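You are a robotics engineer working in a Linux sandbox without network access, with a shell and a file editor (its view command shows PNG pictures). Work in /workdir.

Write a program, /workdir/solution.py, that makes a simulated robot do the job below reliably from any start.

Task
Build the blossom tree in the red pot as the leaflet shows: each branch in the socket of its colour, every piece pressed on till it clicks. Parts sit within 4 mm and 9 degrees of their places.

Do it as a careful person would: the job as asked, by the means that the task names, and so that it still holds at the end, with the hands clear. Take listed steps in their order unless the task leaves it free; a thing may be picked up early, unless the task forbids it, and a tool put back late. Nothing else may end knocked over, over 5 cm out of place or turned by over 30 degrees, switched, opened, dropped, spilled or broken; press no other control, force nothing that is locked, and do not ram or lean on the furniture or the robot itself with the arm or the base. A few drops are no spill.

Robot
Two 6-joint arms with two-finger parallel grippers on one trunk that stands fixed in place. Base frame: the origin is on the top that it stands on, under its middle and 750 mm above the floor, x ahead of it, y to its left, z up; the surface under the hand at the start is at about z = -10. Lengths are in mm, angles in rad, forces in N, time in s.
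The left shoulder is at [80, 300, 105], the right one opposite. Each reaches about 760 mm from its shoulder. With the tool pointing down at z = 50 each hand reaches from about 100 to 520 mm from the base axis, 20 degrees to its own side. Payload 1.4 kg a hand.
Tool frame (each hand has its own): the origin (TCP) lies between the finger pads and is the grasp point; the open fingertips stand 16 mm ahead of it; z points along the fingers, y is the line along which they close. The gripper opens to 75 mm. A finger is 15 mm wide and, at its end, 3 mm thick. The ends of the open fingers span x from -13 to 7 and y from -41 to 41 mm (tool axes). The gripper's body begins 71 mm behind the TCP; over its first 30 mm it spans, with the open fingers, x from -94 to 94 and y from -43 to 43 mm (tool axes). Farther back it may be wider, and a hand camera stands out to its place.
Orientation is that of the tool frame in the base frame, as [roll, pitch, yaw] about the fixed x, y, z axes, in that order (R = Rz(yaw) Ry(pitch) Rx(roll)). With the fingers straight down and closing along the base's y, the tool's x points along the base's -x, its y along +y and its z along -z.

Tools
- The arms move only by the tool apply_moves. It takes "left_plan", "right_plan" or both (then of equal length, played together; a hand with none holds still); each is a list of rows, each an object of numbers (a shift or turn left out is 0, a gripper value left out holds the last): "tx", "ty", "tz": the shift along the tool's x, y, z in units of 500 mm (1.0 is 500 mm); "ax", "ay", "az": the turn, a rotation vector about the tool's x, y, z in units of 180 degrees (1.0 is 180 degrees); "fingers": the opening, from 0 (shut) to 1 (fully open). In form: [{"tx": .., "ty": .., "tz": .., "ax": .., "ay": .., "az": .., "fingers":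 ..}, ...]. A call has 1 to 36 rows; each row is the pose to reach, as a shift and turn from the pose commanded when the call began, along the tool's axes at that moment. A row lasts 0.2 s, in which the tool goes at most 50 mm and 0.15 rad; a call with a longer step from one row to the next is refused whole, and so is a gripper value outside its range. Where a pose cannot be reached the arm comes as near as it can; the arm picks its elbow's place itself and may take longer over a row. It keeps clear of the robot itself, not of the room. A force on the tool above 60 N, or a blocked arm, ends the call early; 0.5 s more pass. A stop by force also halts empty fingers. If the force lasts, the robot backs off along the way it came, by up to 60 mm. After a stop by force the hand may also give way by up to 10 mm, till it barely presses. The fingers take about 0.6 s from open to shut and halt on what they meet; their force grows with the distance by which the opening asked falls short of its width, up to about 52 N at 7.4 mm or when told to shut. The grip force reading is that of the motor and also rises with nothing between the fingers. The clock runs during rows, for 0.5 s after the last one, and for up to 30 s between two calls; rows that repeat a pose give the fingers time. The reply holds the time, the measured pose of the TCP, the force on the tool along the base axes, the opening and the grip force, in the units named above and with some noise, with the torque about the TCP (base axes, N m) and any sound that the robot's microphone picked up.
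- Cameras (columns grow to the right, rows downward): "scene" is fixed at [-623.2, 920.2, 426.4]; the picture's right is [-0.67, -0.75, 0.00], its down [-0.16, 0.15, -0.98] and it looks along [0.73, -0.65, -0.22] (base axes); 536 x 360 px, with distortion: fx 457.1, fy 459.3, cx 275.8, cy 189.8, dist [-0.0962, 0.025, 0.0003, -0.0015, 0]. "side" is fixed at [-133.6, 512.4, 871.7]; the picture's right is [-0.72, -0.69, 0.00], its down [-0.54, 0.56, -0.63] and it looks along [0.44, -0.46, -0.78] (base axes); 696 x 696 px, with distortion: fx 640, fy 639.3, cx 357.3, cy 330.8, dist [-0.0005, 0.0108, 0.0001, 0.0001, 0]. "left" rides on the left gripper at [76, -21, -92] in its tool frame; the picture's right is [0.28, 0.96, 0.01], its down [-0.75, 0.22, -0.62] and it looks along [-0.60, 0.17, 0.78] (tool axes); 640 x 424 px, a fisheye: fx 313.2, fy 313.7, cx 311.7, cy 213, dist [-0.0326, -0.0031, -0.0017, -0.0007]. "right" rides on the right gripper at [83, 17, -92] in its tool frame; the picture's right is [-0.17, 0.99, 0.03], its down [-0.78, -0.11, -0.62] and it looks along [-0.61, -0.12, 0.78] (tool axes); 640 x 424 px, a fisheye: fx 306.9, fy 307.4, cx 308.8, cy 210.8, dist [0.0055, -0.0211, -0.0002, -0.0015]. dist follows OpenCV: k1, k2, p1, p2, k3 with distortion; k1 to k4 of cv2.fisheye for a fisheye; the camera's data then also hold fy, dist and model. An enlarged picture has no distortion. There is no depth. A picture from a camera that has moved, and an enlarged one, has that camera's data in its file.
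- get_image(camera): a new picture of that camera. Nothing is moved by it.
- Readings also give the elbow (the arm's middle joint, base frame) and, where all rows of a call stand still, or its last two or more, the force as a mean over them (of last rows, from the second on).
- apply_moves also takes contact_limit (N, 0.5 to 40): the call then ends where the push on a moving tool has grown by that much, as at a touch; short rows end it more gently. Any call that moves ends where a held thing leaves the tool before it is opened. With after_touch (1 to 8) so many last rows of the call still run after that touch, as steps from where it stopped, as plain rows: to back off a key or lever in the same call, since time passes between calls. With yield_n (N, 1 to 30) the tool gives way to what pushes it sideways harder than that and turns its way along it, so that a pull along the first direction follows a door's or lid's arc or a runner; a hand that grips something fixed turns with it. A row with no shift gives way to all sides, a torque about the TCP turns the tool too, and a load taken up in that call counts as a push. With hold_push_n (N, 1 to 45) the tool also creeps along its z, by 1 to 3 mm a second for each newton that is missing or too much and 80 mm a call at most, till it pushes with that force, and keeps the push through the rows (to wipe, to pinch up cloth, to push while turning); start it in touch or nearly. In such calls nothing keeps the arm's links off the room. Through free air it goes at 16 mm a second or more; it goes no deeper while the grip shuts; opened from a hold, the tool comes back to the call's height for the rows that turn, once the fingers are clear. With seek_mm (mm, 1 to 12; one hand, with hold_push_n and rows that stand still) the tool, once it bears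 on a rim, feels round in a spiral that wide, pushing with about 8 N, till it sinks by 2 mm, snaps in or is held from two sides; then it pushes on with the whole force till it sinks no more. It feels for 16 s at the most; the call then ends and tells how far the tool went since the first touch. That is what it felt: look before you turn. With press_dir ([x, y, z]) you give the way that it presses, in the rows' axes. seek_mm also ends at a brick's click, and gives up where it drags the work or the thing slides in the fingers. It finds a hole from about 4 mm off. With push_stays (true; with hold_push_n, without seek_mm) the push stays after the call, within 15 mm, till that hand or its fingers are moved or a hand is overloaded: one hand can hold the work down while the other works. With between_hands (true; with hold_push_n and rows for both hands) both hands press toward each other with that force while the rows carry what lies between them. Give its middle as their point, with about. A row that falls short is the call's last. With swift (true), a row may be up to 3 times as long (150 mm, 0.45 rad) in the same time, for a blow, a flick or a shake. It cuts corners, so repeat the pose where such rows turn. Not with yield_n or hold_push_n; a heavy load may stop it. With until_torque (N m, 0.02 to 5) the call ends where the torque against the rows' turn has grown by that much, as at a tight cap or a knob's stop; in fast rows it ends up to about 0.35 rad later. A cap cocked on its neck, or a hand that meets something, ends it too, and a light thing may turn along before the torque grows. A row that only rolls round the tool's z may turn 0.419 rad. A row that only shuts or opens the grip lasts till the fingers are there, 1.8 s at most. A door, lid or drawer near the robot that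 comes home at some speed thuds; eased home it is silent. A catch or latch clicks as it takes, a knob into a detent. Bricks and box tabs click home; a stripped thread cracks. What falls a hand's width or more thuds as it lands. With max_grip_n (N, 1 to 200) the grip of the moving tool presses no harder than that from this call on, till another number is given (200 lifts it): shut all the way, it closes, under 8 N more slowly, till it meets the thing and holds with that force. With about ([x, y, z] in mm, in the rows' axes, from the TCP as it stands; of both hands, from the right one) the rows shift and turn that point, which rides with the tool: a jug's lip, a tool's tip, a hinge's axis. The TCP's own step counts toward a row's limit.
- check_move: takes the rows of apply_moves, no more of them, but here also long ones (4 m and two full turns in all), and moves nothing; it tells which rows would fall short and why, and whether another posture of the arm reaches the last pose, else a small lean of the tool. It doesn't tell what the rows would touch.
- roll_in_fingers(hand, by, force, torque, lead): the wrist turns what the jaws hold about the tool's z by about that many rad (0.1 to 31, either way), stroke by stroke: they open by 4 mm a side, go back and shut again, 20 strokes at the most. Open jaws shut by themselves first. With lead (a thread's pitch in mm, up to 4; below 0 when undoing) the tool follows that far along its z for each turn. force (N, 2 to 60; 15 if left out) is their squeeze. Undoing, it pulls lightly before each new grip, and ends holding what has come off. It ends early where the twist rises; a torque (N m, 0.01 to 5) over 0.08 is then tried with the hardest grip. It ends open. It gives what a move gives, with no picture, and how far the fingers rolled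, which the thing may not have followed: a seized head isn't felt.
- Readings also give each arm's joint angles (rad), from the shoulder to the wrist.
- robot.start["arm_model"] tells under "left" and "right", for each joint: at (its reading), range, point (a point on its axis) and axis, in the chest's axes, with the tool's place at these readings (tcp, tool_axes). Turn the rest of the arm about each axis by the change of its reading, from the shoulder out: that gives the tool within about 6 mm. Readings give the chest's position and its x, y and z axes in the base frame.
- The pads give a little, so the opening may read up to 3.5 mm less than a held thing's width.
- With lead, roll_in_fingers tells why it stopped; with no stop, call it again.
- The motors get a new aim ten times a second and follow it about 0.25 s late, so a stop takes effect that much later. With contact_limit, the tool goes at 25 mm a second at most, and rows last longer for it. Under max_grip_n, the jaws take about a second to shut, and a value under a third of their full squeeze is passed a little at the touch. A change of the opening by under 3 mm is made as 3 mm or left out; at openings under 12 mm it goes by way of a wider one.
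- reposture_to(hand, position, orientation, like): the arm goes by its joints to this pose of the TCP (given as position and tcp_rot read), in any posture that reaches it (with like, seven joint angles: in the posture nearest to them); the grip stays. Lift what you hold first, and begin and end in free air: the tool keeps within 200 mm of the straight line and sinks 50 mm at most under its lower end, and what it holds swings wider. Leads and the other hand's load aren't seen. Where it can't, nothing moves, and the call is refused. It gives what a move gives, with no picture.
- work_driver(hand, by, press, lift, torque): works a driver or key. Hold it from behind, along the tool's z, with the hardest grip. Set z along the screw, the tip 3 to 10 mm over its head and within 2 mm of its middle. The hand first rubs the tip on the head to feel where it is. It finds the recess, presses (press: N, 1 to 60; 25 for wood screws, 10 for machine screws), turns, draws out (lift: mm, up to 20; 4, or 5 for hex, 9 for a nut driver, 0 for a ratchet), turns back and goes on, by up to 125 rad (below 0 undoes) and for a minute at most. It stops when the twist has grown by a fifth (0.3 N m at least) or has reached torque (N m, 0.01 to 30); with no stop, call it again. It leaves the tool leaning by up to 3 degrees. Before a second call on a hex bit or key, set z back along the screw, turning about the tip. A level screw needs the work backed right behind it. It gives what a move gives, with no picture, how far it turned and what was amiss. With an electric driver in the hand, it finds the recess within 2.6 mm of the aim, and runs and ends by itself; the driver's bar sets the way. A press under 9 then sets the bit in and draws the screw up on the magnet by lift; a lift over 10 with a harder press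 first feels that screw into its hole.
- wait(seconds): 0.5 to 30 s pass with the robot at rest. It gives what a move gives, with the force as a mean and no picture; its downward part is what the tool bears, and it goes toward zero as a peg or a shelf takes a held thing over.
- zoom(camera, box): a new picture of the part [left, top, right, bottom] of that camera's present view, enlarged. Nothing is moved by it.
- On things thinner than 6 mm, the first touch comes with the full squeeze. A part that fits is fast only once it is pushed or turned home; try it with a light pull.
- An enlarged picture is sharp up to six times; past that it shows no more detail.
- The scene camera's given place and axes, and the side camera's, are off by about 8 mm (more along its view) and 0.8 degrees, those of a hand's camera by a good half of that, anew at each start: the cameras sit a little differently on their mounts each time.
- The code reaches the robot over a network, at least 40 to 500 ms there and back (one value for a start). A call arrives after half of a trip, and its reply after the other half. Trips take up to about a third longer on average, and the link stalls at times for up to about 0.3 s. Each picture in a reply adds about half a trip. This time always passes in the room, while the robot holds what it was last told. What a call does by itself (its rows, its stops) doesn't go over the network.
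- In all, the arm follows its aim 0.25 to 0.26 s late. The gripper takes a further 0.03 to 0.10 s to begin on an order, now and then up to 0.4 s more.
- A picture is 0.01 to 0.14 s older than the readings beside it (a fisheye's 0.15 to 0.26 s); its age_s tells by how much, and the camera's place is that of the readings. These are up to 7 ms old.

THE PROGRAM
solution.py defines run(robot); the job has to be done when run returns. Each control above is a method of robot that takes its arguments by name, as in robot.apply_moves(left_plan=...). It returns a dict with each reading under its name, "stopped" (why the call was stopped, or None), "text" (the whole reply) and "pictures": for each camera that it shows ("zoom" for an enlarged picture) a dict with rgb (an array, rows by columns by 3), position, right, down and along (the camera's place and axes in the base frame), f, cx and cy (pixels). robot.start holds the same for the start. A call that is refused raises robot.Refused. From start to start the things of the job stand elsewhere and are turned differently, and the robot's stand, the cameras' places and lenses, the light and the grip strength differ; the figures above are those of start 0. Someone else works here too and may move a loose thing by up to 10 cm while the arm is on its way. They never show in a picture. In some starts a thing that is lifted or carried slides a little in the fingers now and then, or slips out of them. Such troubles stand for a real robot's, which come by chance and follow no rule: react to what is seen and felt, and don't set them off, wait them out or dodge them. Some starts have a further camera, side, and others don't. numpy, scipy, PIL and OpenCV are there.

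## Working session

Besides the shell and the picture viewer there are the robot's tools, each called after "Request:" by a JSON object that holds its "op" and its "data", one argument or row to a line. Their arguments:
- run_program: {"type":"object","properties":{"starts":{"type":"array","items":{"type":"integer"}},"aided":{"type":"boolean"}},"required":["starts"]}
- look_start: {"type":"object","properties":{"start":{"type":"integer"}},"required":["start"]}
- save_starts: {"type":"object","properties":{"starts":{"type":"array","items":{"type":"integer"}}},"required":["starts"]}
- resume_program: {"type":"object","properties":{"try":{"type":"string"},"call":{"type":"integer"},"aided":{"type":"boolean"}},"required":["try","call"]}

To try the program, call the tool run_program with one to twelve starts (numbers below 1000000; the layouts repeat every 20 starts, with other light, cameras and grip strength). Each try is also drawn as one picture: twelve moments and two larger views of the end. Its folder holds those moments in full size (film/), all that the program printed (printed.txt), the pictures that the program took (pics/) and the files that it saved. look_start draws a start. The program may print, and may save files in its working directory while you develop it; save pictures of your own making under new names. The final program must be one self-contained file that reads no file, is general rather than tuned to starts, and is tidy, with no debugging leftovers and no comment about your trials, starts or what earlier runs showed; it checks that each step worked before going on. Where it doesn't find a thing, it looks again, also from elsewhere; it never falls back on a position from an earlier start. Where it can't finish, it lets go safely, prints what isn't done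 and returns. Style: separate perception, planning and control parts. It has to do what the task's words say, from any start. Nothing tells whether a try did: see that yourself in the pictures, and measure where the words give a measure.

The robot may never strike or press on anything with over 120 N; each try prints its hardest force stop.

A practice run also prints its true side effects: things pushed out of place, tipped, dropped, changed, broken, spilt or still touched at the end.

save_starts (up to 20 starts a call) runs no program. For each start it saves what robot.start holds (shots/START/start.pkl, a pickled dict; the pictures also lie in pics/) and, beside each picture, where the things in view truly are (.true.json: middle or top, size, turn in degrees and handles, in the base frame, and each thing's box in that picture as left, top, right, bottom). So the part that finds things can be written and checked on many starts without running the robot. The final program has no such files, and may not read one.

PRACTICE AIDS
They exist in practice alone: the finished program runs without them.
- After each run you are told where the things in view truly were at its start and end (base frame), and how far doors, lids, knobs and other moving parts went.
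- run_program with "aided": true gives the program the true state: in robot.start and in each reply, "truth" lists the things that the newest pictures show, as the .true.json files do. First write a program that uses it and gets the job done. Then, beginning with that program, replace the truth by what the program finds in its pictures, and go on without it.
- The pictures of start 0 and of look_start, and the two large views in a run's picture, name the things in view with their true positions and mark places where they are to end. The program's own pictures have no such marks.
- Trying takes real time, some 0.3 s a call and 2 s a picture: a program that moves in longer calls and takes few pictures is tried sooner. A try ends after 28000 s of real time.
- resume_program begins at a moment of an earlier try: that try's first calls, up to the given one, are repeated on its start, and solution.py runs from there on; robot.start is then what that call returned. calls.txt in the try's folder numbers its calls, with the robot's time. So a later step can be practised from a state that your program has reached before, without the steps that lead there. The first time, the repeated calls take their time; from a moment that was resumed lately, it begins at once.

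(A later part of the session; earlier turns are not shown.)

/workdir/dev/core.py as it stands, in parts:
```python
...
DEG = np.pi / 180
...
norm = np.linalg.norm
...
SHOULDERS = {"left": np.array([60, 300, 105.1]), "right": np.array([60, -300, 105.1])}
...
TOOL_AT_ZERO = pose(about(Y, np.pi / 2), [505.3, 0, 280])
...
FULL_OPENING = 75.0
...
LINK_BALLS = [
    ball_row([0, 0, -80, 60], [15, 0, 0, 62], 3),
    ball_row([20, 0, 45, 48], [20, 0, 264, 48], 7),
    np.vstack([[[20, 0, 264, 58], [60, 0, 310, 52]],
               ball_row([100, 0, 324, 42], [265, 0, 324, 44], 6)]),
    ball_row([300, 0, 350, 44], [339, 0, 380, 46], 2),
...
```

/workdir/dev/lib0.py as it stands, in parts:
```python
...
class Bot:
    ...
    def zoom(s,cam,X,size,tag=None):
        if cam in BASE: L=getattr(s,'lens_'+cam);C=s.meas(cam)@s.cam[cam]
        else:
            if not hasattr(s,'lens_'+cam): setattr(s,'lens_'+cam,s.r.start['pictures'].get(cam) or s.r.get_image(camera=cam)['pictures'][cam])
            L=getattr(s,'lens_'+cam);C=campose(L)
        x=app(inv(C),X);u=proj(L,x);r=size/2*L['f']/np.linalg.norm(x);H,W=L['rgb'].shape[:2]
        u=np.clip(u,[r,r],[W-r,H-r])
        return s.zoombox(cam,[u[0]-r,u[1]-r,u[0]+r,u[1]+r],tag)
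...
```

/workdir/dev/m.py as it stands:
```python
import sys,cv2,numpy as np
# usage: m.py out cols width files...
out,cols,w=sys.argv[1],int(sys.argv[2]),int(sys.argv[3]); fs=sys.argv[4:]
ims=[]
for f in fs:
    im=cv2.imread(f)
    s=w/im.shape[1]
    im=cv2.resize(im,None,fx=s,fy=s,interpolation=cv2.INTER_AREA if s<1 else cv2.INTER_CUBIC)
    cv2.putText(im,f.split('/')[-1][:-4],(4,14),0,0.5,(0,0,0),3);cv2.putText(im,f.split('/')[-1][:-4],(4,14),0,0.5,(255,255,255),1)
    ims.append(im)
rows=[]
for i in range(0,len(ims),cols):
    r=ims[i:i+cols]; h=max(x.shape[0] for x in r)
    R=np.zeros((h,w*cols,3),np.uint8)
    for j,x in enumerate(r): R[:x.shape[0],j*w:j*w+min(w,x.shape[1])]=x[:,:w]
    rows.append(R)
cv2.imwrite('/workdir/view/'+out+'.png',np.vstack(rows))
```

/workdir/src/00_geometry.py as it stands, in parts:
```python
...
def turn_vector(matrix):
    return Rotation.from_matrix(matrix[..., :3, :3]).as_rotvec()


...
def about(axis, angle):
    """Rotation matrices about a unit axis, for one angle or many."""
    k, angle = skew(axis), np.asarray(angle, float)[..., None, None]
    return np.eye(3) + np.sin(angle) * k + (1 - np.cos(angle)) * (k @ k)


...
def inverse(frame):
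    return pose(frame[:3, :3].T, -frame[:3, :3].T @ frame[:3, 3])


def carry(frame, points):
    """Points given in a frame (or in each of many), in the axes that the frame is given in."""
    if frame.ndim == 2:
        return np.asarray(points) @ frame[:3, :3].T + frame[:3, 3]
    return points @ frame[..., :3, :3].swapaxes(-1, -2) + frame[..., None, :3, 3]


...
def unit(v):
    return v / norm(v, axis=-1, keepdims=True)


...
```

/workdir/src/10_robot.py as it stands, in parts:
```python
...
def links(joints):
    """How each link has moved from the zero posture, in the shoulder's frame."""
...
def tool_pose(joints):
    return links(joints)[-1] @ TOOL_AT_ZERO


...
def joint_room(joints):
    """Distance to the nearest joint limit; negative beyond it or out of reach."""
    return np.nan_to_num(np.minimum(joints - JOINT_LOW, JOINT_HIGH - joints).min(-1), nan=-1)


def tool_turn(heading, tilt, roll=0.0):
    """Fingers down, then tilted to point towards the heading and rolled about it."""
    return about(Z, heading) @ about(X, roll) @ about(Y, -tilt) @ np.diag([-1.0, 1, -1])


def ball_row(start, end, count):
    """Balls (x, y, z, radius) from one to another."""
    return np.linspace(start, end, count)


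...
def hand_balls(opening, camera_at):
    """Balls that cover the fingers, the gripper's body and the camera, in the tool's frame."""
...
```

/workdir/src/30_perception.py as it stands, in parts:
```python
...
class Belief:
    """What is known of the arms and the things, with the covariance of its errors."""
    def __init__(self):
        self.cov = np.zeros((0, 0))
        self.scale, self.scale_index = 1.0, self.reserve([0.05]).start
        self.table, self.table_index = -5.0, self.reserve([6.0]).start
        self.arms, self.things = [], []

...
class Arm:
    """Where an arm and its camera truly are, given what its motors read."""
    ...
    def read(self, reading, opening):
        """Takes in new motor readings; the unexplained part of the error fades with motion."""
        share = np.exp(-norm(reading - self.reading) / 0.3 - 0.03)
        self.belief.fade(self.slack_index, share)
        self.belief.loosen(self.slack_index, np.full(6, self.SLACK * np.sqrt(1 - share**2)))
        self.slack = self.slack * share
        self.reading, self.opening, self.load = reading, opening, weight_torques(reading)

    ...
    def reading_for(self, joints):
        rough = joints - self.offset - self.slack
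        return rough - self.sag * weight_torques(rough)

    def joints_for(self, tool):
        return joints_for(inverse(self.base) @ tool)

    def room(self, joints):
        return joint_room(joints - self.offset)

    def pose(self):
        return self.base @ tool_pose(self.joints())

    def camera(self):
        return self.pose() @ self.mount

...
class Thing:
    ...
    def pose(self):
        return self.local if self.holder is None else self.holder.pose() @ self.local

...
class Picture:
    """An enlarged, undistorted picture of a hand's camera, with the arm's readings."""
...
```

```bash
        """Sets it upright at a nominal height over the table."""
        belief, up = self.belief, self.index.start + 2
        frame = raised(frame, belief.table + belief.scale * height - frame[2, 3])
        self.put(None, frame, [shift, shift, 0.5, 0.3 * DEG, 0.3 * DEG, spin])
        link = np.eye(len(belief.cov))
        link[up, belief.table_index], link[up, belief.scale_index] = 1, height
        belief.cov = link @ belief.cov @ link.T

    def hand_to(self, holder):
        """Changes the holder and keeps the pose."""
        frame, motion = self.pose(), self.motion()
        self.holder, self.local = holder, frame
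        if holder is not None:
            self.local, motion = inverse(holder.pose()) @ frame, motion - holder.motion()
        link = np.eye(len(self.belief.cov))
        link[self.index] = adjoint(inverse(frame)) @ motion
        self.belief.cov = link @ self.belief.cov @ link.T

    def loosen(self, shift, spin, frame=None):
        """Allows for an unknown small motion, in the axes of a frame (else its own)."""
        link = np.eye(6) if frame is None else adjoint(inverse(self.pose()) @ frame)
        link = link * np.r_[np.broadcast_to(shift, 3), np.broadcast_to(spin, 3)]
        self.belief.cov[self.index, self.index] += link @ link.T


class Picture:
    """An enlarged, undistorted picture of a hand's camera, with the arm's readings."""

    def __init__(self, data, arm, reading, opening):
        self.arm, self.reading, self.opening = arm, reading, opening
        self.rgb = cv2.GaussianBlur(np.asarray(data["rgb"], np.float32), (0, 0), 0.8)
        self.focal = np.array([data["f"], data.get("fy", data["f"])])
        self.middle = np.array([data["cx"], data["cy"]])
        self.size = np.array(self.rgb.shape[1::-1])

    def project(self, points):
        return points[..., :2] / np.maximum(points[..., 2:], 1) * self.focal + self.middle


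def sample(image, pixels):
    return cv2.remap(image, pixels.astype(np.float32), None, cv2.INTER_LINEAR,
                     borderMode=cv2.BORDER_REPLICATE)


def likeness(rgb, hue):
    """From 0 to 1, how much colours look like a material."""
    logs, hue = np.log(rgb + 3), np.asarray(hue, np.float32)
    return np.exp(-0.25 * (((logs[..., 0] - logs[..., 1] - hue[..., 0]) / hue[..., 2]) ** 2
                           + ((logs[..., 2] - logs[..., 1] - hue[..., 1]) / hue[..., 3]) ** 2))


class Outline:
    """Visible points of the outline of a thing or of an arm's fingertips, in its own frame."""

    def __init__(self, owner, points, normals, materials):
        self.owner, self.points, self.normals, self.materials = owner, points, normals, materials
        self.hues = np.array(list(HUES.values()))[materials]

    def place(self, picture, to_camera):
        self.scale = self.owner.belief.scale if isinstance(self.owner, Thing) else 1.0
        self.frame = to_camera @ self.owner.pose()
        self.seen = carry(self.frame, self.scale * self.points)
        self.pixels = picture.project(self.seen)
        self.per_mm = picture.focal[0] / np.median(self.seen[:, 2])


def paint(belief, picture):
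    """Draws all solids from far to near; gives the map of their numbers and their outlines."""
    to_camera, solids = inverse(picture.arm.camera()), []
    items = [(thing, thing.shape, belief.scale) for thing in belief.things]
    items += [(arm, Shape(finger_solids(arm.opening)), 1.0) for arm in belief.arms]
    for owner, shape, scale in items:
        seen = carry(to_camera @ owner.pose(), scale * shape.points)
        pixels, starts = picture.project(seen).astype(np.float32), shape.starts[:-1]
        depths = norm(np.add.reduceat(seen, starts), axis=1) / np.diff(shape.starts)
        shown = ((np.minimum.reduceat(seen[:, 2], starts) > 5)
                 & (np.maximum.reduceat(pixels, starts) > 0).all(1)
                 & (np.minimum.reduceat(pixels, starts) < picture.size).all(1))
        for i in np.flatnonzero(shown):
            hull = starts[i] + cv2.convexHull(pixels[starts[i]:shape.starts[i + 1]],
                                              returnPoints=False)[:, 0]
            solids.append((depths[i], owner, shape.materials[i],
                           np.c_[pixels[hull], np.c_[shape.points[hull], np.ones(len(hull))]
                                 / seen[hull, 2:]]))
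    solids.sort(key=lambda solid: -solid[0])
    numbers = np.full(picture.rgb.shape[:2], -1, np.int32)
    for i, solid in enumerate(solids):
        cv2.fillConvexPoly(numbers, np.round(16 * solid[3][:, :2]).astype(np.int32), i, shift=4)
    return numbers, solids


def outlines(belief, picture, owners, spacing=4.0):
    """The outlines that the belief expects in a picture."""
    numbers, solids = paint(belief, picture)
    wanted = [i for i, solid in enumerate(solids) if solid[1] in owners and solid[2] < len(HUES)]
    if not wanted:
        return []
    begin = np.vstack([solids[i][3] for i in wanted])
    run = np.vstack([np.roll(solids[i][3], -1, 0) for i in wanted]) - begin
    lengths = norm(run[:, :2], axis=1) + 1e-9
    ends = np.cumsum(lengths)
    marks = np.arange(spacing / 2, ends[-1], spacing)
    edge = np.searchsorted(ends, marks)
    at = begin[edge] + run[edge] * (1 - (ends[edge] - marks) / lengths[edge])[:, None]
    inside = (at[:, :2] > 6).all(1) & (at[:, :2] < picture.size - 7).all(1)
    at, edge = at[inside], edge[inside]
    normals = run[edge][:, [1, 0]] * [1, -1] / lengths[edge, None]
    number = np.repeat(wanted, [len(solids[i][3]) for i in wanted])[edge]
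    materials = np.array([solid[2] for solid in solids] + [-1])

    def beside(distance):
        return numbers[tuple(np.round(at[:, :2] + distance * normals).astype(int).T[::-1])]

    free = beside(-1.2) == number
    for distance in (1.5, 4):
        free &= (beside(distance) < number) & (materials[beside(distance)] != materials[number])
    out = []
    for owner in owners:
        own = free & np.array([solid[1] is owner for solid in solids])[number]
        if own.sum() >= 12:
            out.append(Outline(owner, at[own, 2:5] / at[own, 5:], normals[own],
                               materials[number[own]]))
    return out


def find_edges(picture, outline, reach):
    """For each outline point: how far out along its normal the best edge lies, and its score."""
    steps = np.arange(-np.ceil(reach) - 3, np.ceil(reach) + 3.01, 0.5)
    normals = outline.normals[:, None]
    line = outline.pixels[:, None] + steps[:, None] * normals
    strip = np.mean([sample(picture.rgb, line + side * normals[..., ::-1] * [1, -1])
                     for side in (-1.5, 0, 1.5)], 0)
    change = strip[:, 8:-4] - strip[:, 4:-8]
    grey = change.mean(2)
    slope = np.sqrt(grey**2 + 3 * ((change - grey[..., None]) ** 2).sum(2))
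    like = likeness(strip, outline.hues[:, None])
    inner, outer, steps = like[:, 2:-10], like[:, 10:-2], steps[6:-6]
    score = (slope / (slope + 8) * (inner - 0.6 * np.minimum(inner, outer))
             * np.exp(-0.5 * (steps / reach) ** 2))[:, 1:-1]
    score *= (slope[:, 1:-1] >= slope[:, :-2]) & (slope[:, 1:-1] > slope[:, 2:])
    rows, best = np.arange(len(score)), score.argmax(1)
    before, peak, after = (slope[rows, best + k] for k in range(3))
    fine = np.clip(0.5 * (before - after) / (before - 2 * peak + after - 1e-6), -0.5, 0.5)
    return steps[best + 1] + 0.5 * fine, score[rows, best]


def find_shift(picture, outline, reach):
    """The shift in the picture, within reach, at which the whole outline fits best; its score."""
    cell = max(1.0, reach / 18, 0.4 * outline.per_mm)
    small = cv2.resize(picture.rgb, None, fx=1 / cell, fy=1 / cell, interpolation=cv2.INTER_AREA)
    span = int(np.ceil(reach / cell))
    pad, total = span + 4, np.zeros((2 * span + 1, 2 * span + 1), np.float32)
    chosen = np.arange(0, len(outline.pixels), max(1, len(outline.pixels) // 120))
    for material in set(outline.materials[chosen]):
        like = np.pad(likeness(small, HUES[MATERIALS[material]]), pad, mode="edge")
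        windows = np.lib.stride_tricks.sliding_window_view(like, total.shape)
        own = chosen[outline.materials[chosen] == material]
        for side in (1, -1):
            at = (outline.pixels[own] + 0.5) / cell - 0.5 - 1.7 * side * outline.normals[own]
            at = np.round(at).astype(int) + pad - span
            total += side * windows[at[:, 1], at[:, 0]].sum(0)
    shifts = np.stack(np.meshgrid(*[np.arange(-span, span + 1)] * 2), -1)
    total = total / len(chosen) * (1 - 0.15 * (shifts**2).sum(2) / span**2)
    return cell * shifts.reshape(-1, 2)[total.argmax()], total.max()


def relative_rows(belief, picture, owner, camera_motion):
    """How an owner's pose against the camera, and its size, change with the belief's errors."""
    rows = np.zeros((7, len(belief.cov)))
    rows[:6] = adjoint(inverse(owner.pose())) @ (owner.motion() - camera_motion)
    rows[6, belief.scale_index] = isinstance(owner, Thing)
    return rows


def outline_rows(picture, outline):
    """How far each outline point moves along its normal with the owner's pose and size."""
    seen = outline.seen
    sideways = outline.normals * picture.focal / seen[:, 2:]
    slope = np.c_[sideways, -(sideways * seen[:, :2]).sum(1) / seen[:, 2]] @ outline.frame[:3, :3]
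    return np.c_[slope, np.cross(outline.scale * outline.points, slope),
                 (slope * outline.points).sum(1)]


def evidence(outline, rows, misses, weights):
    """Condenses edge measurements, allowing for blur and for the shapes' own small errors."""
    rows = np.c_[rows, np.ones(len(rows))]
    weight, pull = rows.T @ (rows * weights[:, None]), rows.T @ (weights * misses)
    blur = weight[:7, 7] / (weight[7, 7] + 1 / 0.4**2)
    weight, pull = weight[:7, :7] - np.outer(blur, weight[7, :7]), pull[:7] - blur * pull[7]
    centre = outline.scale * outline.points.mean(0)
    noise = np.zeros((7, 7))
    noise[:6, :6] = adjoint(pose(at=centre)) * ([0.06] * 3 + [0.15 * DEG] * 3)
    noise[:3, 6] = 0.004 * outline.seen.mean(0) @ outline.frame[:3, :3]
    soften = np.linalg.inv(np.eye(7) + weight @ noise @ noise.T)
    return soften @ weight, soften @ pull


def align(belief, picture, owners):
    """Fits the belief to a picture; gives for each owner the share of its outline that fits."""
    taken, cov, shares = np.zeros(len(belief.cov)), belief.cov, {}
    for stage, reach_mm in enumerate((None, 3.0, 2.0, 1.3, 0.8, 0.5)):
        if stage in (0, 1, 3):
            expected = outlines(belief, picture, owners)
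        to_camera, motion = inverse(picture.arm.camera()), picture.arm.camera_motion()
        parts, shares = [], {}
        for outline in expected:
            outline.place(picture, to_camera)
            link, rows = relative_rows(belief, picture, outline.owner, motion), outline_rows(
                picture, outline)
            doubt = np.sqrt(np.percentile((rows @ (link @ belief.cov @ link.T) * rows).sum(1), 90))
            if reach_mm is None:
                if doubt < outline.per_mm:
                    continue
                shift, _ = find_shift(picture, outline, min(3 * doubt, 200))
                misses = outline.normals @ shift
                weights = np.full(len(rows), 8 / len(rows) / outline.per_mm**2)
            else:
                reach = max(2.5, min(reach_mm * outline.per_mm * max(1, doubt / outline.per_mm / 6),
                                     3 * doubt + outline.per_mm))
                misses, scores = find_edges(picture, outline, reach)
                weights = ((scores > 0.08) * np.minimum(scores / 0.3, 1) / 2
                           / (1 + (misses / (0.4 * reach)) ** 2) ** 2 / max(1, reach / 4) ** 2)
                near = abs(misses) < max(1.2, 0.3 * outline.per_mm)
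                shares[outline.owner] = np.mean((scores > 0.08) & near)
            parts.append((link, *evidence(outline, rows, misses, weights)))
        if parts:
            link, weights, pulls = zip(*parts)
            step, cov = belief.solve(np.vstack(link), block_diag(*weights), np.hstack(pulls), taken)
            belief.nudge(step - taken)
            taken = step
    belief.cov = cov
    return shares


FITS = 0.4  # the share of an outline that has to lie on edges for a thing to count as seen


def observe(belief, picture, owners):
    """Takes in those of the owners that the picture bears out; gives their shares."""
    picture.arm.read(picture.reading, picture.opening)
    before = belief.snapshot()
    while owners:
        shares = align(belief, picture, owners)
        owners = [owner for owner, share in shares.items() if share >= FITS]
        if len(owners) == len(shares):
            return shares
        belief.restore(before)
    return {}


def sweep(belief, pictures, shape, height, area, yaws, sizes=(1.0,), cell=2.0, count=3):
    """Searches an area of the table for an upright shape; gives the best (score, pose) pairs."""
    margin = int(max(norm(p[:2]) for p, _, _ in shape.probes) * belief.scale * max(sizes) / cell) + 2
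    xs, ys = (np.arange(low - margin * cell, high + margin * cell, cell) for low, high in area)
    grid = np.stack([*np.meshgrid(xs, ys, indexing="ij"), np.zeros((len(xs), len(ys)))], -1)
    floor, views, layers = belief.table + belief.scale * height, [], {}
    before = belief.snapshot()
    for picture in pictures:
        picture.arm.read(picture.reading, picture.opening)
        numbers, solids = paint(belief, picture)
        clear = np.array([isinstance(s[1], Thing) for s in solids] + [True], np.float32)[numbers]
        clear[[0, -1]] = clear[:, [0, -1]] = 0
        views.append((picture, inverse(picture.arm.camera()), clear))
    belief.restore(before)

    def layer(material, z):
        if (material, z) not in layers:
            total, seen = 0, 0.3
            for picture, to_camera, clear in views:
                pixels = picture.project(carry(to_camera, grid + (floor + z) * Z))
                shown = sample(clear, pixels)
                total = total + shown * likeness(sample(picture.rgb, pixels), HUES[material]) ** 2
                seen = seen + shown
            layers[material, z] = cv2.GaussianBlur(total / seen, (0, 0), 0.7)
        return layers[material, z]

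    rows, columns = len(xs) - 2 * margin, len(ys) - 2 * margin
    best, best_yaw = np.full((rows, columns), -np.inf), np.zeros((rows, columns))
    points = np.array([point for point, _, _ in shape.probes])
    for yaw in yaws:
        for size in sizes:
            score = np.zeros((rows, columns), np.float32)
            placed = belief.scale * size * points @ about(Z, yaw).T
            for (x, y, z), (_, material, weight) in zip(placed, shape.probes):
                i, j = margin + round(x / cell), margin + round(y / cell)
                score += weight * layer(material, 3 * round(z / 3))[i:i + rows, j:j + columns]
            best_yaw[score > best] = yaw
            best = np.maximum(best, score)
    best /= sum(max(weight, 0) for _, _, weight in shape.probes)
    places, found = grid[margin:-margin, margin:-margin] + floor * Z, []
    for _ in range(count):
        peak = np.unravel_index(best.argmax(), best.shape)
        found.append((best[peak], upright(places[peak], best_yaw[peak])))
        best[norm(places - places[peak], axis=2) < 22] = -np.inf
    return found
E
sed -i 's/^from scipy.spatial.distance/from scipy.linalg import block_diag\nfrom scipy.spatial.distance/' 00_geometry.py
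cat > ../dev/build.py <<'E'
import sys,glob
src='\n\n'.join(open(f).read() for f in sorted(glob.glob('/workdir/src/*.py')))
open('/workdir/dev/core.py','w').write(src)
if len(sys.argv)>1:
    if sys.argv[1]=='final': open('/workdir/solution.py','w').write(src)
    else: open('/workdir/solution.py','w').write("import sys; sys.path.insert(0,'/workdir/dev')\n"+open(sys.argv[1]).read())
E
cat > ../dev/dbg.py <<'E'
from core import *
import core,pickle,time,os
np.set_printoptions(precision=2,suppress=True,linewidth=170)
def draw(belief,pic,owners=None,size=533,text='',crop=False):
    owners=owners or belief.things+belief.arms
    os_=outlines(belief,pic,owners);tc=inverse(pic.arm.camera())
    for o in os_: o.place(pic,tc)
    x0=np.zeros(2);sd=pic.size.max()
    if crop and os_:
        u=np.vstack([o.pixels for o in os_]);lo,hi=u.min(0)-15,u.max(0)+15;sd=(hi-lo).max();x0=(lo+hi)/2-sd/2
    k=size/sd;im=cv2.warpAffine(pic.rgb[...,::-1],np.array([[k,0,-k*x0[0]],[0,k,-k*x0[1]]]),(size,size),flags=cv2.INTER_LINEAR)
    im=(255*(np.clip(im,0,255)/255)**.75).astype(np.uint8)
    for o in os_:
        r,s=find_edges(pic,o,max(2.5,.5*o.per_mm))
        for u,a,b in zip(o.pixels,r,s):
            cv2.circle(im,tuple(int(v) for v in np.round((u-x0)*k*16)),13,(255,255,0) if b>.08 and abs(a)<max(1.2,.3*o.per_mm) else (255,0,255),-1,cv2.LINE_AA,4)
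    im=np.ascontiguousarray(im[::-1,::-1])
    cv2.putText(im,text,(4,14),0,.45,(0,0,0),3);cv2.putText(im,text,(4,14),0,.45,(255,255,255),1)
    return im
def sheet(ims,name='a',cols=3):
    ims=list(ims);ims+=[ims[0]*0]*(-len(ims)%cols)
    cv2.imwrite(f'/workdir/view/{name}.png',np.vstack([np.hstack(ims[i:i+cols]) for i in range(0,len(ims),cols)]))
def p6(T): return np.r_[T[:3,3],Rotation.from_matrix(T[:3,:3]).as_euler('xyz',degrees=True)]
def nm(o): return getattr(o,'name',None) or o.side
def sh(s): return ' '.join(f'{nm(o)}:{v:.2f}' for o,v in s.items())
def armstr(a): return f'{a.side} off{a.offset/DEG} sag{a.sag/DEG} base{p6(a.base)}'
E
cat > ../dev/u1.py <<'E'
from dbg import *
import lib0
D=pickle.load(open('../runs/004_start0/data.pkl','rb'));P=[p for p in D['pics'] if 'dist' not in p];S=D['start']
B=Belief();arms={};M={}
for h in SHOULDERS:
    T=pose(Rotation.from_euler('xyz',S[h+'_tcp_rot']).as_matrix(),S[h+'_position']);M[h]=lib0.ortho(inverse(T)@lib0.campose(S['pictures'][h]))
    arms[h]=Arm(B,h,M[h],joints_for(pose(at=-SHOULDERS[h])@T));B.arms.append(arms[h])
def mk(p):
    h=p['cam'];return Picture(p,arms[h],joints_for(pose(at=-SHOULDERS[h])@lib0.ortho(lib0.campose(p))@inverse(M[h])),p['read'][h+'_opening'])
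pics=[mk(p) for p in P]
t0=time.time()
f=sweep(B,[pics[29]],pot_shape(),POT_HEIGHT,((150,380),(-50,260)),np.arange(-45,46,6)*DEG,(.9,1,1.1),3.);print([(s,p6(T)) for s,T in f],time.time()-t0)
pot=B.add('pot',pot_shape(),f[0][1],POT_HEIGHT);pot.loosen([20,20,0],[0,0,.1]);ims=[]
def ob(k,o):
    t0=time.time();s=observe(B,pics[k],o);print(k,sh(s),'%.3f %.1f'%(B.scale,B.table),'%.2fs'%(time.time()-t0))
for k in [29,28,27,26,25,24]+list(range(35,45)):
    ob(k,[pot]);ims.append(draw(B,pics[k],size=400,text=str(k)))
for a in B.arms: print(armstr(a))
print(p6(pot.pose()))
sheet(ims,'a',4)
E
cd ../dev; python3 build.py; python3 u1.py
```

```text
[(np.float64(0.3465532555299647), array([180.  , 172.  ,  37.85,   0.  ,   0.  ,  33.  ])), (np.float64(0.3258911067364263), array([273.  ,  61.  ,  37.85,   0.  ,   0.  ,  15.  ])), (np.float64(0.32415102509891286), array([156.  , 229.  ,  37.85,   0.  ,   0.  ,   9.  ]))] 0.03839540481567383
29  1.000 -5.0 0.04s
28  1.000 -5.0 0.01s
27  1.000 -5.0 0.01s
26  1.000 -5.0 0.01s
25  1.000 -5.0 0.01s
24  1.000 -5.0 0.01s
35  1.000 -5.0 0.01s
36  0.999 -5.7 0.02s
37  0.999 -5.7 0.02s
38  0.999 -5.7 0.01s
39  0.999 -5.7 0.01s
40  0.999 -5.7 0.01s
41  0.999 -5.7 0.01s
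42  0.999 -5.7 0.01s
43  0.999 -5.7 0.01s
44  0.999 -5.7 0.01s
left off[0. 0. 0. 0. 0. 0.] sag[0.   0.08 0.1  0.35 0.5  0.5 ] base[ 60.  300.  105.1   0.    0.    0. ]
right off[-0.14 -0.14 -0.2  -1.98 -1.47  0.14] sag[0.   0.07 0.09 0.35 0.49 0.5 ] base[  63.2  -297.87  107.2     0.1    -0.15   -0.14]
[167.19 162.83  37.06   0.01   0.    29.16]
```

View /workdir/view/a.png

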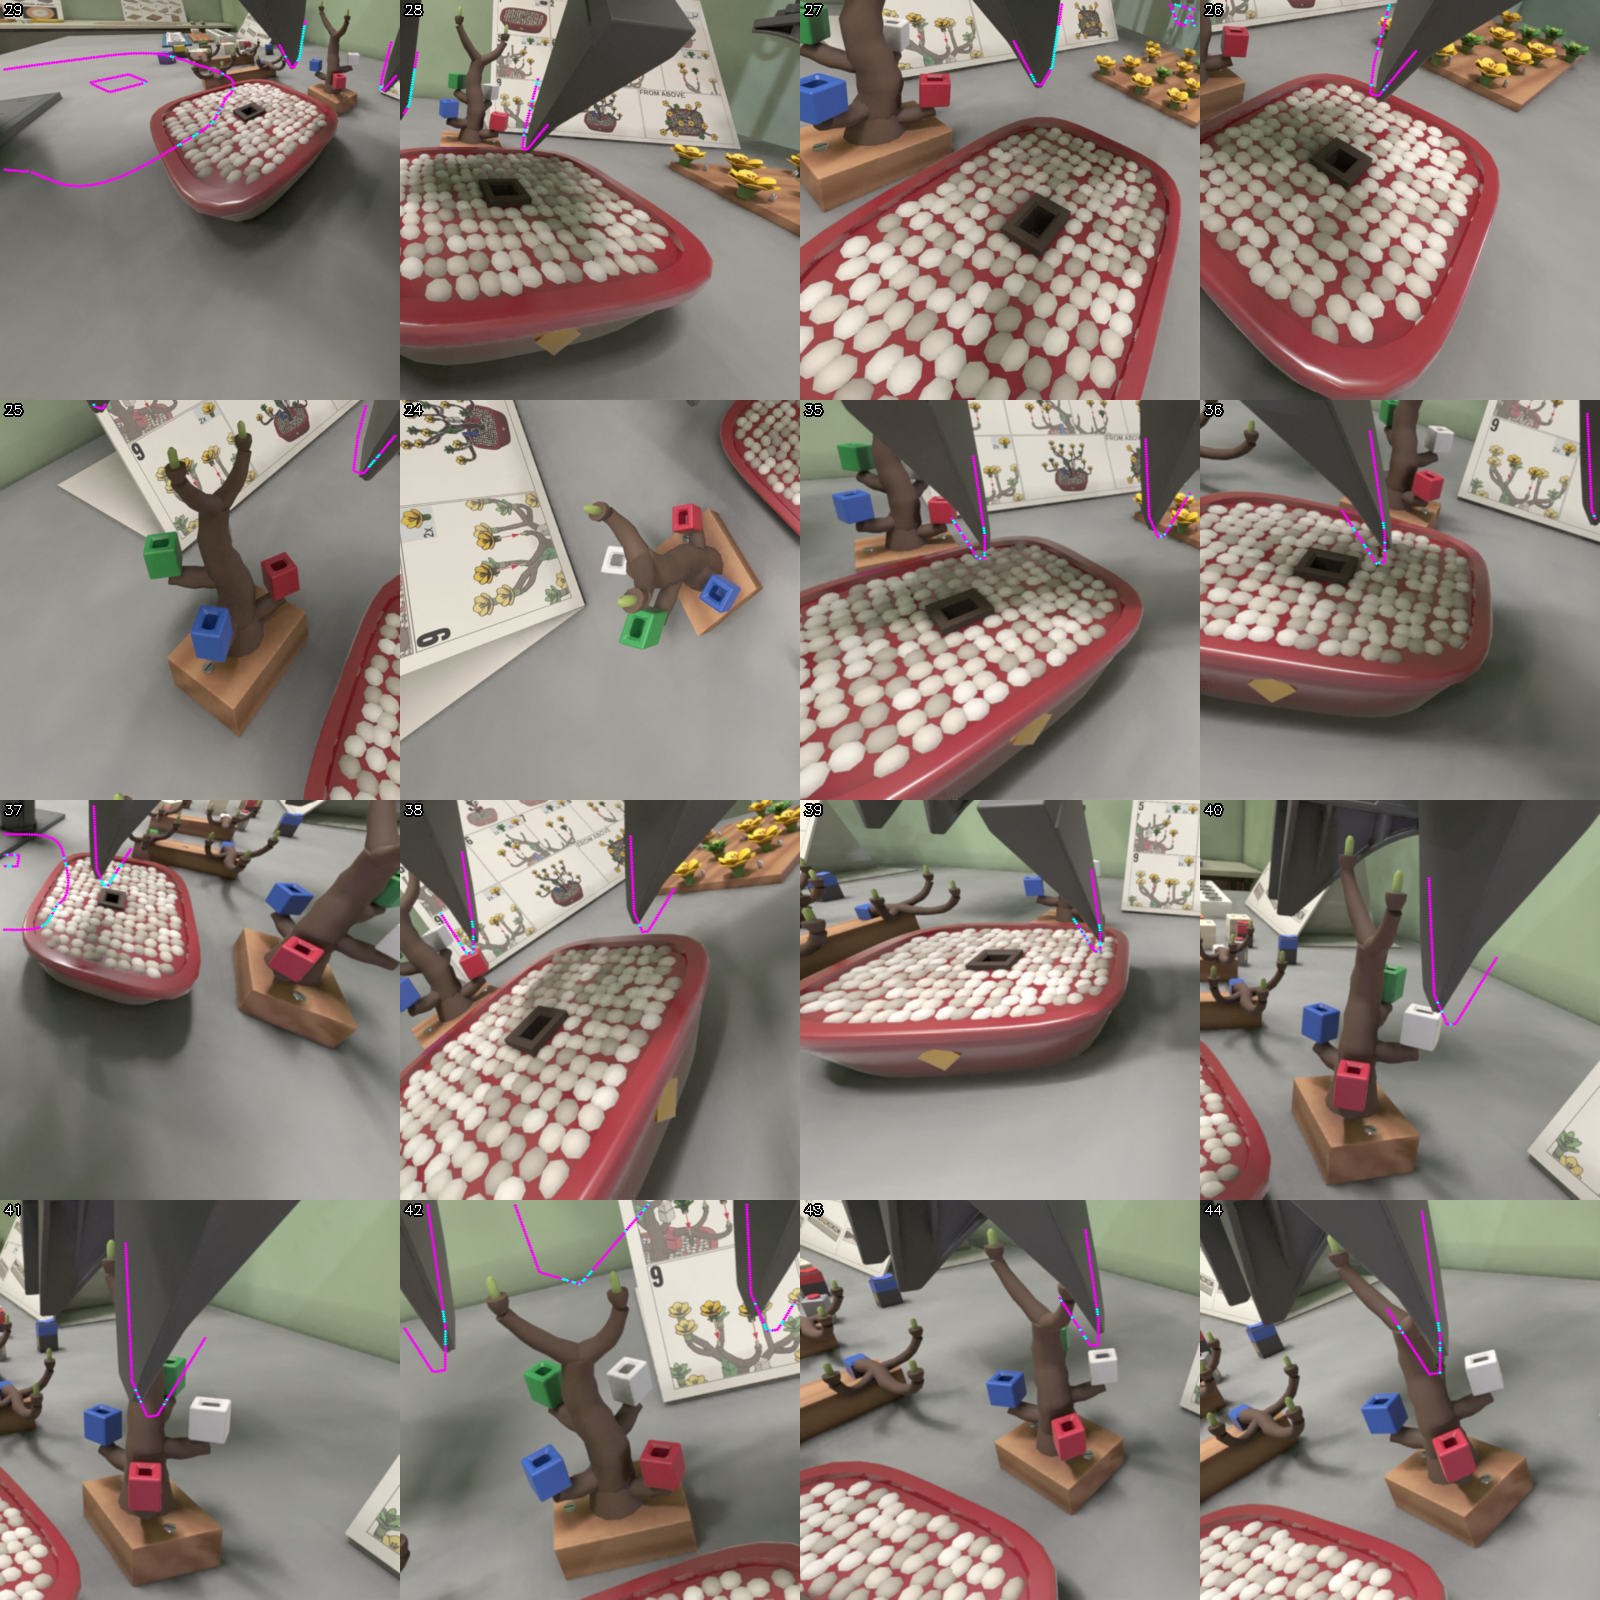

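```bash
cd /workdir; ls shots/*/pics/000_side.png | wc -l; python3 dev/m.py a 4 420 $(ls shots/*/pics/000_side.png | head -12)
```

```text
20
```

View /workdir/view/a.png

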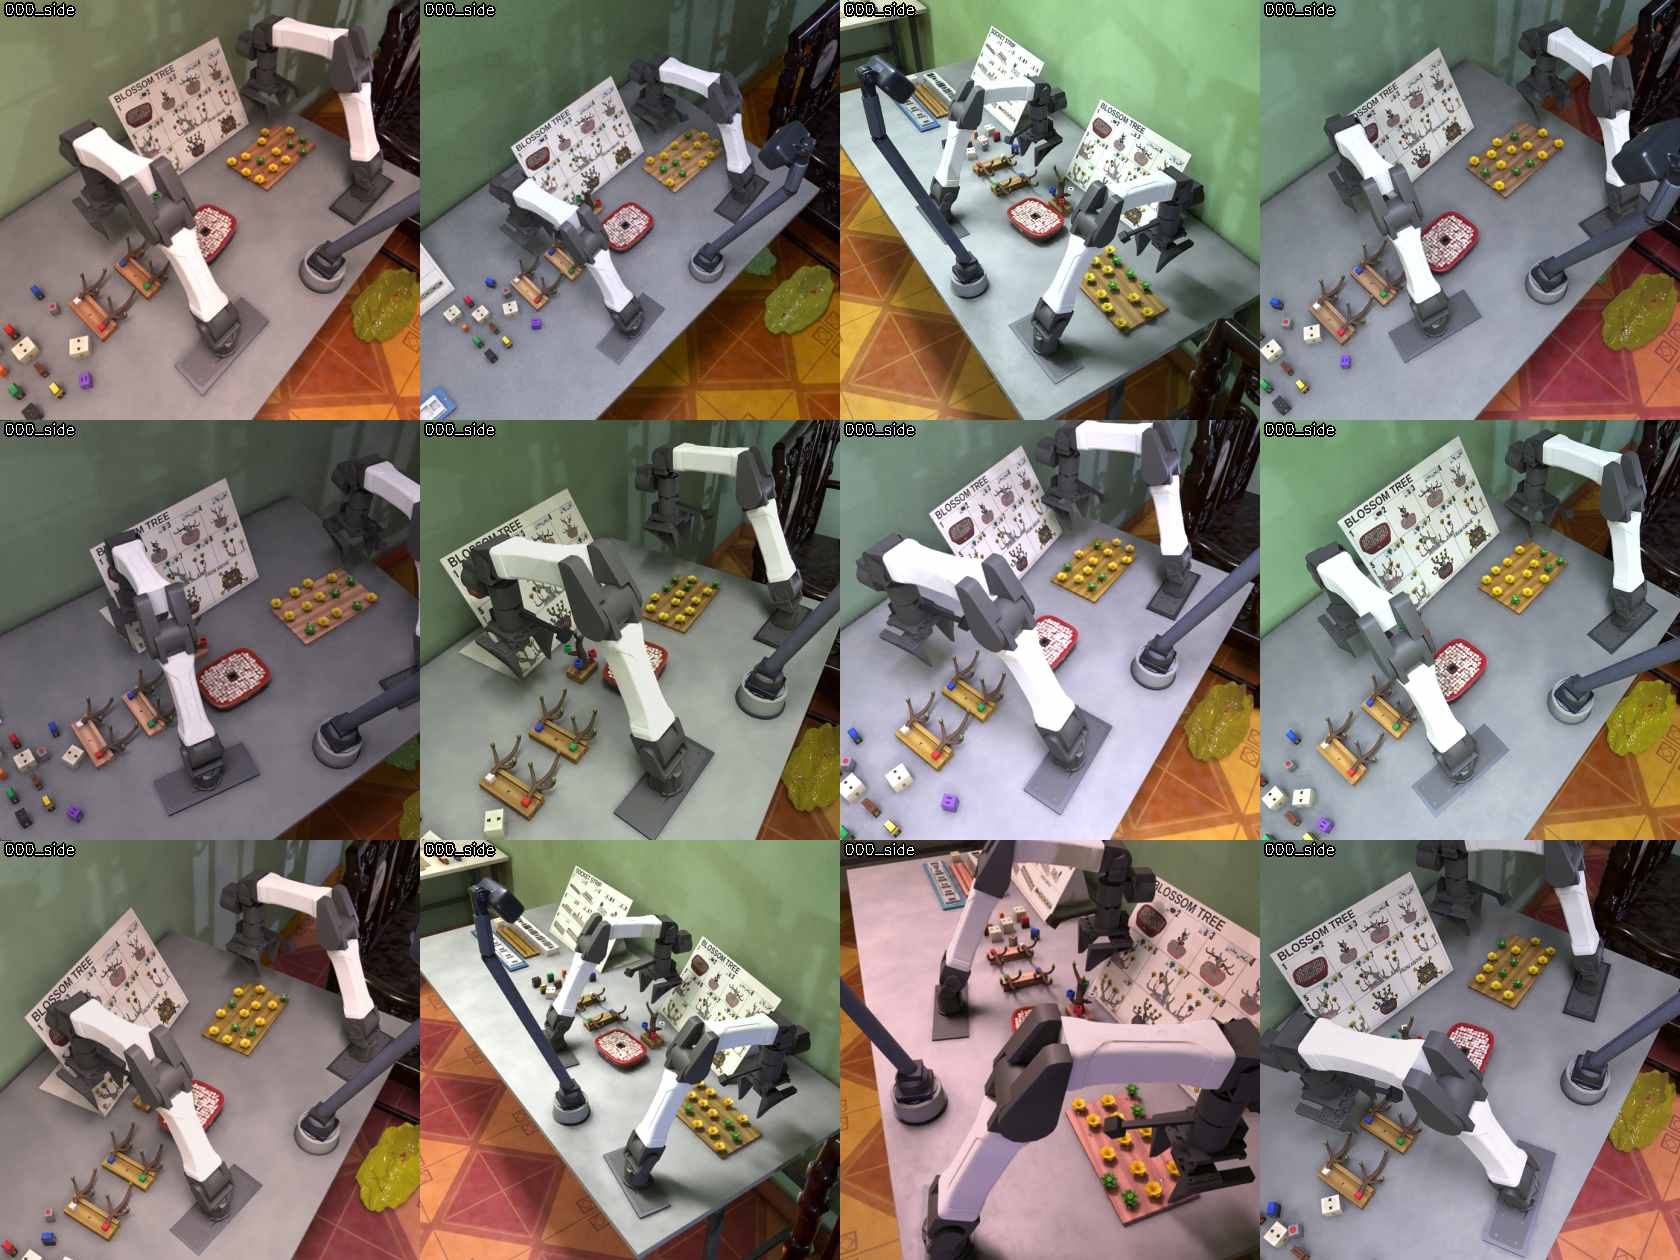

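```bash
cd /workdir/src; cat > 40_planning.py <<'E'
# ======================================================================================
# Planning: free space, paths, viewpoints and grasps
# ======================================================================================

FAR = 40.0  # clearances beyond this are not told apart
JOINT_MARGIN = 0.05


def moved_balls(frames, balls):
    centres = carry(frames, balls[:, :3])
    return np.concatenate([centres, np.broadcast_to(balls[:, 3:], centres.shape[:-1] + (1,))], -1)


def ball_gaps(first, second):
    return (cdist(first[:, :3], second[:, :3]) - second[:, 3]).min(1) - first[:, 3]


class Space:
    """What one arm, with what it holds, has to keep clear of at this moment."""

    def __init__(self, belief, arm, opening=None, ignore=()):
        self.arm, self.table, self.boxes, self.clumps = arm, belief.table, list(belief.fixtures), []
        self.hand = hand_balls(arm.opening if opening is None else opening, arm.mount[:3, 3])
        for thing in belief.things:
            if thing in ignore:
                continue
            balls, frame = belief.scale * thing.shape.balls, thing.pose()
            self.boxes += [(frame @ pose(at=belief.scale * middle[:3, 3]), belief.scale * half)
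                           for middle, half in thing.shape.boxes]
            if thing.holder is arm:
                self.hand = np.vstack([self.hand, moved_balls(thing.local, balls)])
            elif len(balls):
                self.clumps.append(moved_balls(frame, balls))
        for other in belief.arms:
            if other is not arm and other not in ignore:
                frames = [other.base @ frame for frame in links(other.joints())[:5]] + [other.pose()]
                parts = LINK_BALLS + [hand_balls(other.opening, other.mount[:3, 3])]
                self.clumps += [moved_balls(f, b + [0, 0, 0, 10]) for f, b in zip(frames, parts)]
        middles = [clump[:, :3].mean(0) for clump in self.clumps]
        self.bounds = [(m, (norm(c[:, :3] - m, axis=1) + c[:, 3]).max())
                       for m, c in zip(middles, self.clumps)]

    def gaps(self, balls):
        """The clearance of each ball."""
        centres, radii = balls[:, :3], balls[:, 3]
        gaps = np.minimum(centres[:, 2] - self.table - radii, FAR)
        for middle, half in self.boxes:
            beyond = abs(carry(inverse(middle), centres)) - half
            gaps = np.minimum(gaps, norm(np.maximum(beyond, 0), axis=1) - radii)
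        for clump, (middle, radius) in zip(self.clumps, self.bounds):
            near = cdist(centres, [middle])[:, 0] - radii - radius < gaps
            if near.any():
                gaps[near] = np.minimum(gaps[near], ball_gaps(balls[near], clump))
        return gaps

    def clearance(self, joints):
        """The least clearance of the arm in each posture, from the room and from itself."""
        joints = np.atleast_2d(joints)
        frames = [self.arm.base @ frame for frame in links(np.nan_to_num(joints))]
        hand = moved_balls(frames[5] @ TOOL_AT_ZERO, self.hand)
        limbs = [moved_balls(frame, balls) for frame, balls in zip(frames, LINK_BALLS)]
        moving = np.concatenate(limbs[1:] + [hand], 1)
        gaps = self.gaps(moving.reshape(-1, 4)).reshape(len(joints), -1).min(1)
        own = [ball_gaps(h, body).min() for h, body in zip(hand, np.concatenate(limbs[:2], 1))]
        return np.where((self.arm.room(joints) > JOINT_MARGIN / 2) & (np.array(own) > 0), gaps, -FAR)

    def in_sight(self, eye, target, spare):
        """Whether nothing stands between an eye and the surroundings of a target."""
        near = target + spare * unit(eye - target)
        return self.gaps(ball_row([*near, 4], [*eye, 1], 30)).min() > 0


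def plan_path(space, start, goal, gap, rng, rounds=250):
    """Joint postures from start to goal that keep a gap, or as much of it as the ends allow."""
    ends = np.array([start, goal])
    end_gaps = space.clearance(ends) - 0.7

    def free_part(a, b):
        way = np.linspace(a, b, int(norm(b - a) / 0.02) + 2)
        for first in range(0, len(way), 16):
            part = way[first:first + 16]
            need = np.minimum(gap, (end_gaps + 25 * cdist(part, ends)).min(1))
            blocked = space.clearance(part) < need
            if blocked.any():
                return way[max(0, first + blocked.argmax() - 3)], False
        return b, True

    def grow(tree, towards):
        branch = min(tree, key=lambda path: norm(path[-1] - towards))
        reached, whole = free_part(branch[-1], towards)
        tree.append(branch + [reached])
        return whole

    trees, joined = ([[start]], [[goal]]), False
    if grow(trees[0], goal):
        return [start, goal]
    for attempt in range(rounds):
        first, second = trees[attempt % 2], trees[1 - attempt % 2]
        sampled = start + rng.uniform(-0.1, 1.1) * (goal - start) + rng.normal(0, 0.25, 6)
        grow(first, sampled - rng.uniform(0, 0.5) * np.array([0, 0.5, 1, 0, 0, 0]))
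        joined = grow(second, first[-1][-1])
        if joined:
            break
    if not joined:
        return None
    rest, path = trees[0][-1][1:] + trees[1][-1][::-1], [start]
    while rest:
        skip = next((i for i in range(len(rest) - 1, 0, -1) if free_part(path[-1], rest[i])[1]), 0)
        path, rest = path + [rest[skip]], rest[skip + 1:]
    return path


def viewpoints(space, target, distance, gap, rng, cost=None, spare=25.0, count=3000):
    """Postures from which the arm's camera sees a target past its fingers, the best first.

    cost(joints, directions) rates postures; by default the nearest one is the best.
    """
    arm = space.arm
    outward = target - arm.base[:3, 3]
    turns = tool_turn(np.arctan2(outward[1], outward[0]) + rng.uniform(-1.9, 1.9, count),
                      rng.uniform(-0.3, 1.0, count), rng.normal(0, 0.25, count))
    rays = unit(np.c_[rng.uniform(-0.3, 0.3, count), rng.uniform(-0.42, -0.2, count), np.ones(count)])
    in_tool = carry(arm.mount, rays * rng.uniform(*distance, (count, 1)))
    tools = pose(turns, target - (turns @ in_tool[..., None])[..., 0])
    joints = arm.joints_for(tools)
    usable = (arm.room(joints) > 2 * JOINT_MARGIN) & (abs(joints[:, 4]) < 1.1)
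    joints, eyes = joints[usable], (tools[usable] @ arm.mount)[:, :3, 3]
    costs = cost(joints, unit(target - eyes)) if cost else norm(joints - arm.joints(), axis=1)
    for i in np.argsort(costs):
        if space.clearance(joints[i])[0] >= gap and space.in_sight(eyes[i], target, spare):
            yield joints[i]
E
cat > 50_control.py <<'E'
# ======================================================================================
# Control: moving the soft arms, gripping, pressing and taking pictures
# ======================================================================================


class Trouble(Exception):
    """A step did not work out; it may be tried again."""


def frame_of(axes, at):
    return pose(Rotation.from_matrix(np.array(axes, float).T).as_matrix(), at)


def camera_frame(data):
    return frame_of([data["right"], data["down"], data["along"]], data["position"])


class Hand:
    """Drives one arm by joint aims, which it sends as tool poses."""

    def __init__(self, robot, belief, side):
        self.robot, self.side, self.reply, self.heard = robot, side, robot.start, ""
        self.from_base = pose(at=-SHOULDERS[side])
        self.lens = robot.get_image(camera=side)["pictures"][side]
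        self.mount = inverse(self.measured()) @ self.from_base @ camera_frame(self.lens)
        self.aim = joints_for(self.measured())
        self.arm = Arm(belief, side, self.mount, self.aim)
        belief.arms.append(self.arm)

    def value(self, name):
        return np.array(self.reply[f"{self.side}_{name}"], float)

    def measured(self):
        rotation = Rotation.from_euler("xyz", self.value("tcp_rot")).as_matrix()
        return self.from_base @ pose(rotation, self.value("position"))

    def play(self, aims, opening=None, **options):
        """Runs through joint aims, one for each row."""
        steps = [self.aim]
        for aim in aims:
            step = inverse(tool_pose(steps[-1])) @ tool_pose(aim)
            if not np.isfinite(step).all():
                raise Trouble("a pose is out of reach")
            count = int(max(norm(step[:3, 3]) / 42, norm(turn_vector(step)) / 0.125)) + 1
            steps += list(np.linspace(steps[-1], aim, count + 1)[1:])
        for first in range(1, len(steps), 36):
            self.send(np.array(steps[first:first + 36]), opening, options)

    def send(self, aims, opening, options):
        steps = inverse(tool_pose(self.aim)) @ tool_pose(aims)
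        rows = [dict(zip(("tx", "ty", "tz", "ax", "ay", "az"), map(float, row)))
                for row in np.c_[steps[:, :3, 3] / 500, turn_vector(steps) / np.pi]]
        if opening is not None:
            rows[0]["fingers"] = float(np.clip(opening / FULL_OPENING, 0, 1))
        try:
            self.reply = self.robot.apply_moves(**{f"{self.side}_plan": rows}, **options)
        except self.robot.Refused as refusal:
            raise Trouble(f"a move was refused: {refusal}") from None
        reading = joints_for(self.measured())
        self.arm.read(reading, float(self.value("opening")))
        self.heard += "".join(str(value) for key, value in self.reply.items() if "sound" in key)
        short = any("out of reach" in key for key in self.reply)
        if short or self.reply["stopped"]:
            self.aim = reading
            raise Trouble(self.reply["stopped"] or "the arm fell short")
        self.aim = aims[-1]

    def follow(self, path, opening=None, pace=0.09):
        """Goes along true joint postures, gently at both ends."""
        aims = np.array([self.aim] + [self.arm.reading_for(joints) for joints in path[1:]])
        marks = np.r_[0, np.cumsum(norm(np.diff(aims, axis=0), axis=1) + 1e-9)]
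        times = np.linspace(0, np.pi, int(1.3 * marks[-1] / pace) + 4)[1:]
        stops = np.sort(np.r_[marks[-1] * (1 - np.cos(times)) / 2, marks[1:]])
        self.play(np.array([np.interp(stops, marks, column) for column in aims.T]).T, opening)

    def picture(self, target=None, size=None):
        """An enlarged picture of a ball around a target, or else a wide one."""
        height, width = np.shape(self.lens["rgb"])[:2]
        middle, half = np.array([self.lens["cx"], 0]), np.array([0.38 * width, 0.36 * height])
        if target is not None:
            seen = carry(inverse(self.arm.camera()), target)
            angle = np.arctan2(norm(seen[:2]), seen[2])
            middle = [self.lens["cx"], self.lens["cy"]] + self.lens["f"] * angle * unit(seen[:2])
            half = np.full(2, np.clip(self.lens["f"] * size / 2 / norm(seen), 50, 0.45 * height))
        middle = np.clip(middle, half, [width, height] - half)
        corners = [float(v) for v in np.r_[middle - half, middle + half]]
        data = self.robot.zoom(camera=self.side, box=corners)["pictures"]["zoom"]
        reading = joints_for(self.from_base @ camera_frame(data) @ inverse(self.mount))
        return Picture(data, self.arm, reading, self.arm.opening)
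E
sed -i 's/        self.arms, self.things = \[\], \[\]/        self.arms, self.things, self.fixtures = [], [], []/' 30_perception.py
cat > ../dev/e1.py <<'E'
from dbg import *
def run(robot):
    B=Belief();H={s:Hand(robot,B,s) for s in SHOULDERS};pics=[]
    for s,heads in (('left',(0,30,-15,-50)),('right',(0,-10,25,60))):
        h=H[s]
        for i,a in enumerate(heads):
            T=pose(tool_turn(a*DEG,8*DEG),SHOULDERS[s]*[1,1,0]+about(Z,a*DEG)@[235,0,190]);q=h.arm.joints_for(T);print(q,joint_room(q))
            h.follow([h.arm.joints(),q],opening=75 if i else 30)
            if i<2: pics.append(('fing',h.picture(carry(h.arm.pose(),[0,0,5]),h.arm.opening+40)))
            if i: pics.append(('wide',h.picture()))
    for _,p in pics: p.rgb=p.rgb.astype(np.float16)
    pickle.dump((B,pics),open('d.pkl','wb'))
E
cd ../dev; python3 build.py e1.py; python3 -c "
from dbg import *
for r in (200,235,260):
  for z in (160,190,220):
    for t in (0,8,15):
      q=joints_for(pose(tool_turn(0,t*DEG),[r,0,z-105]));print(r,z,t,q,joint_room(q).round(2))
"
```

```text
200 160 0 [ 0.   -0.1   0.21  1.46  0.   -0.  ] 0.07
200 160 8 [ 0.   -0.22  0.3   1.36  0.   -0.  ] 0.18
200 160 15 [ 0.   -0.34  0.38  1.27  0.   -0.  ] 0.27
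200 190 0 [ 0.   -0.08  0.07  1.58  0.   -0.  ] -0.04
200 190 8 [ 0.   -0.2   0.16  1.47  0.   -0.  ] 0.06
200 190 15 [ 0.   -0.31  0.24  1.38  0.   -0.  ] 0.16
200 220 0 [ 0.   -0.04 -0.09  1.7   0.   -0.  ] -0.17
200 220 8 [ 0.   -0.16 -0.    1.59  0.   -0.  ] -0.06
200 220 15 [ 0.   -0.27  0.08  1.49  0.   -0.  ] 0.04
235 160 0 [ 0.    0.03  0.08  1.46  0.   -0.  ] 0.08
235 160 8 [ 0.   -0.09  0.19  1.34  0.   -0.  ] 0.2
235 160 15 [ 0.   -0.2   0.29  1.23  0.   -0.  ] 0.31
235 190 0 [ 0.    0.05 -0.06  1.58  0.   -0.  ] -0.04
235 190 8 [ 0.   -0.07  0.05  1.45  0.   -0.  ] 0.08
235 190 15 [ 0.   -0.18  0.14  1.35  0.   -0.  ] 0.19
235 220 0 [ 0.    0.09 -0.23  1.71  0.   -0.  ] -0.17
235 220 8 [ 0.   -0.03 -0.11  1.58  0.   -0.  ] -0.04
235 220 15 [ 0.   -0.14 -0.01  1.46  0.   -0.  ] 0.07
260 160 0 [ 0.    0.13 -0.02  1.46  0.   -0.  ] 0.07
260 160 8 [ 0.    0.    0.1   1.33  0.   -0.  ] 0.2
260 160 15 [ 0.   -0.11  0.21  1.21  0.   -0.  ] 0.32
260 190 0 [ 0.    0.15 -0.17  1.59  0.   -0.  ] -0.05
260 190 8 [ 0.    0.02 -0.05  1.45  0.   -0.  ] 0.08
260 190 15 [ 0.   -0.09  0.07  1.33  0.   -0.  ] 0.2
260 220 0 [ 0.    0.19 -0.35  1.72  0.   -0.  ] -0.19
260 220 8 [ 0.    0.06 -0.21  1.58  0.   -0.  ] -0.04
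260 220 15 [ 0.   -0.05 -0.09  1.45  0.   -0.  ] 0.08
```

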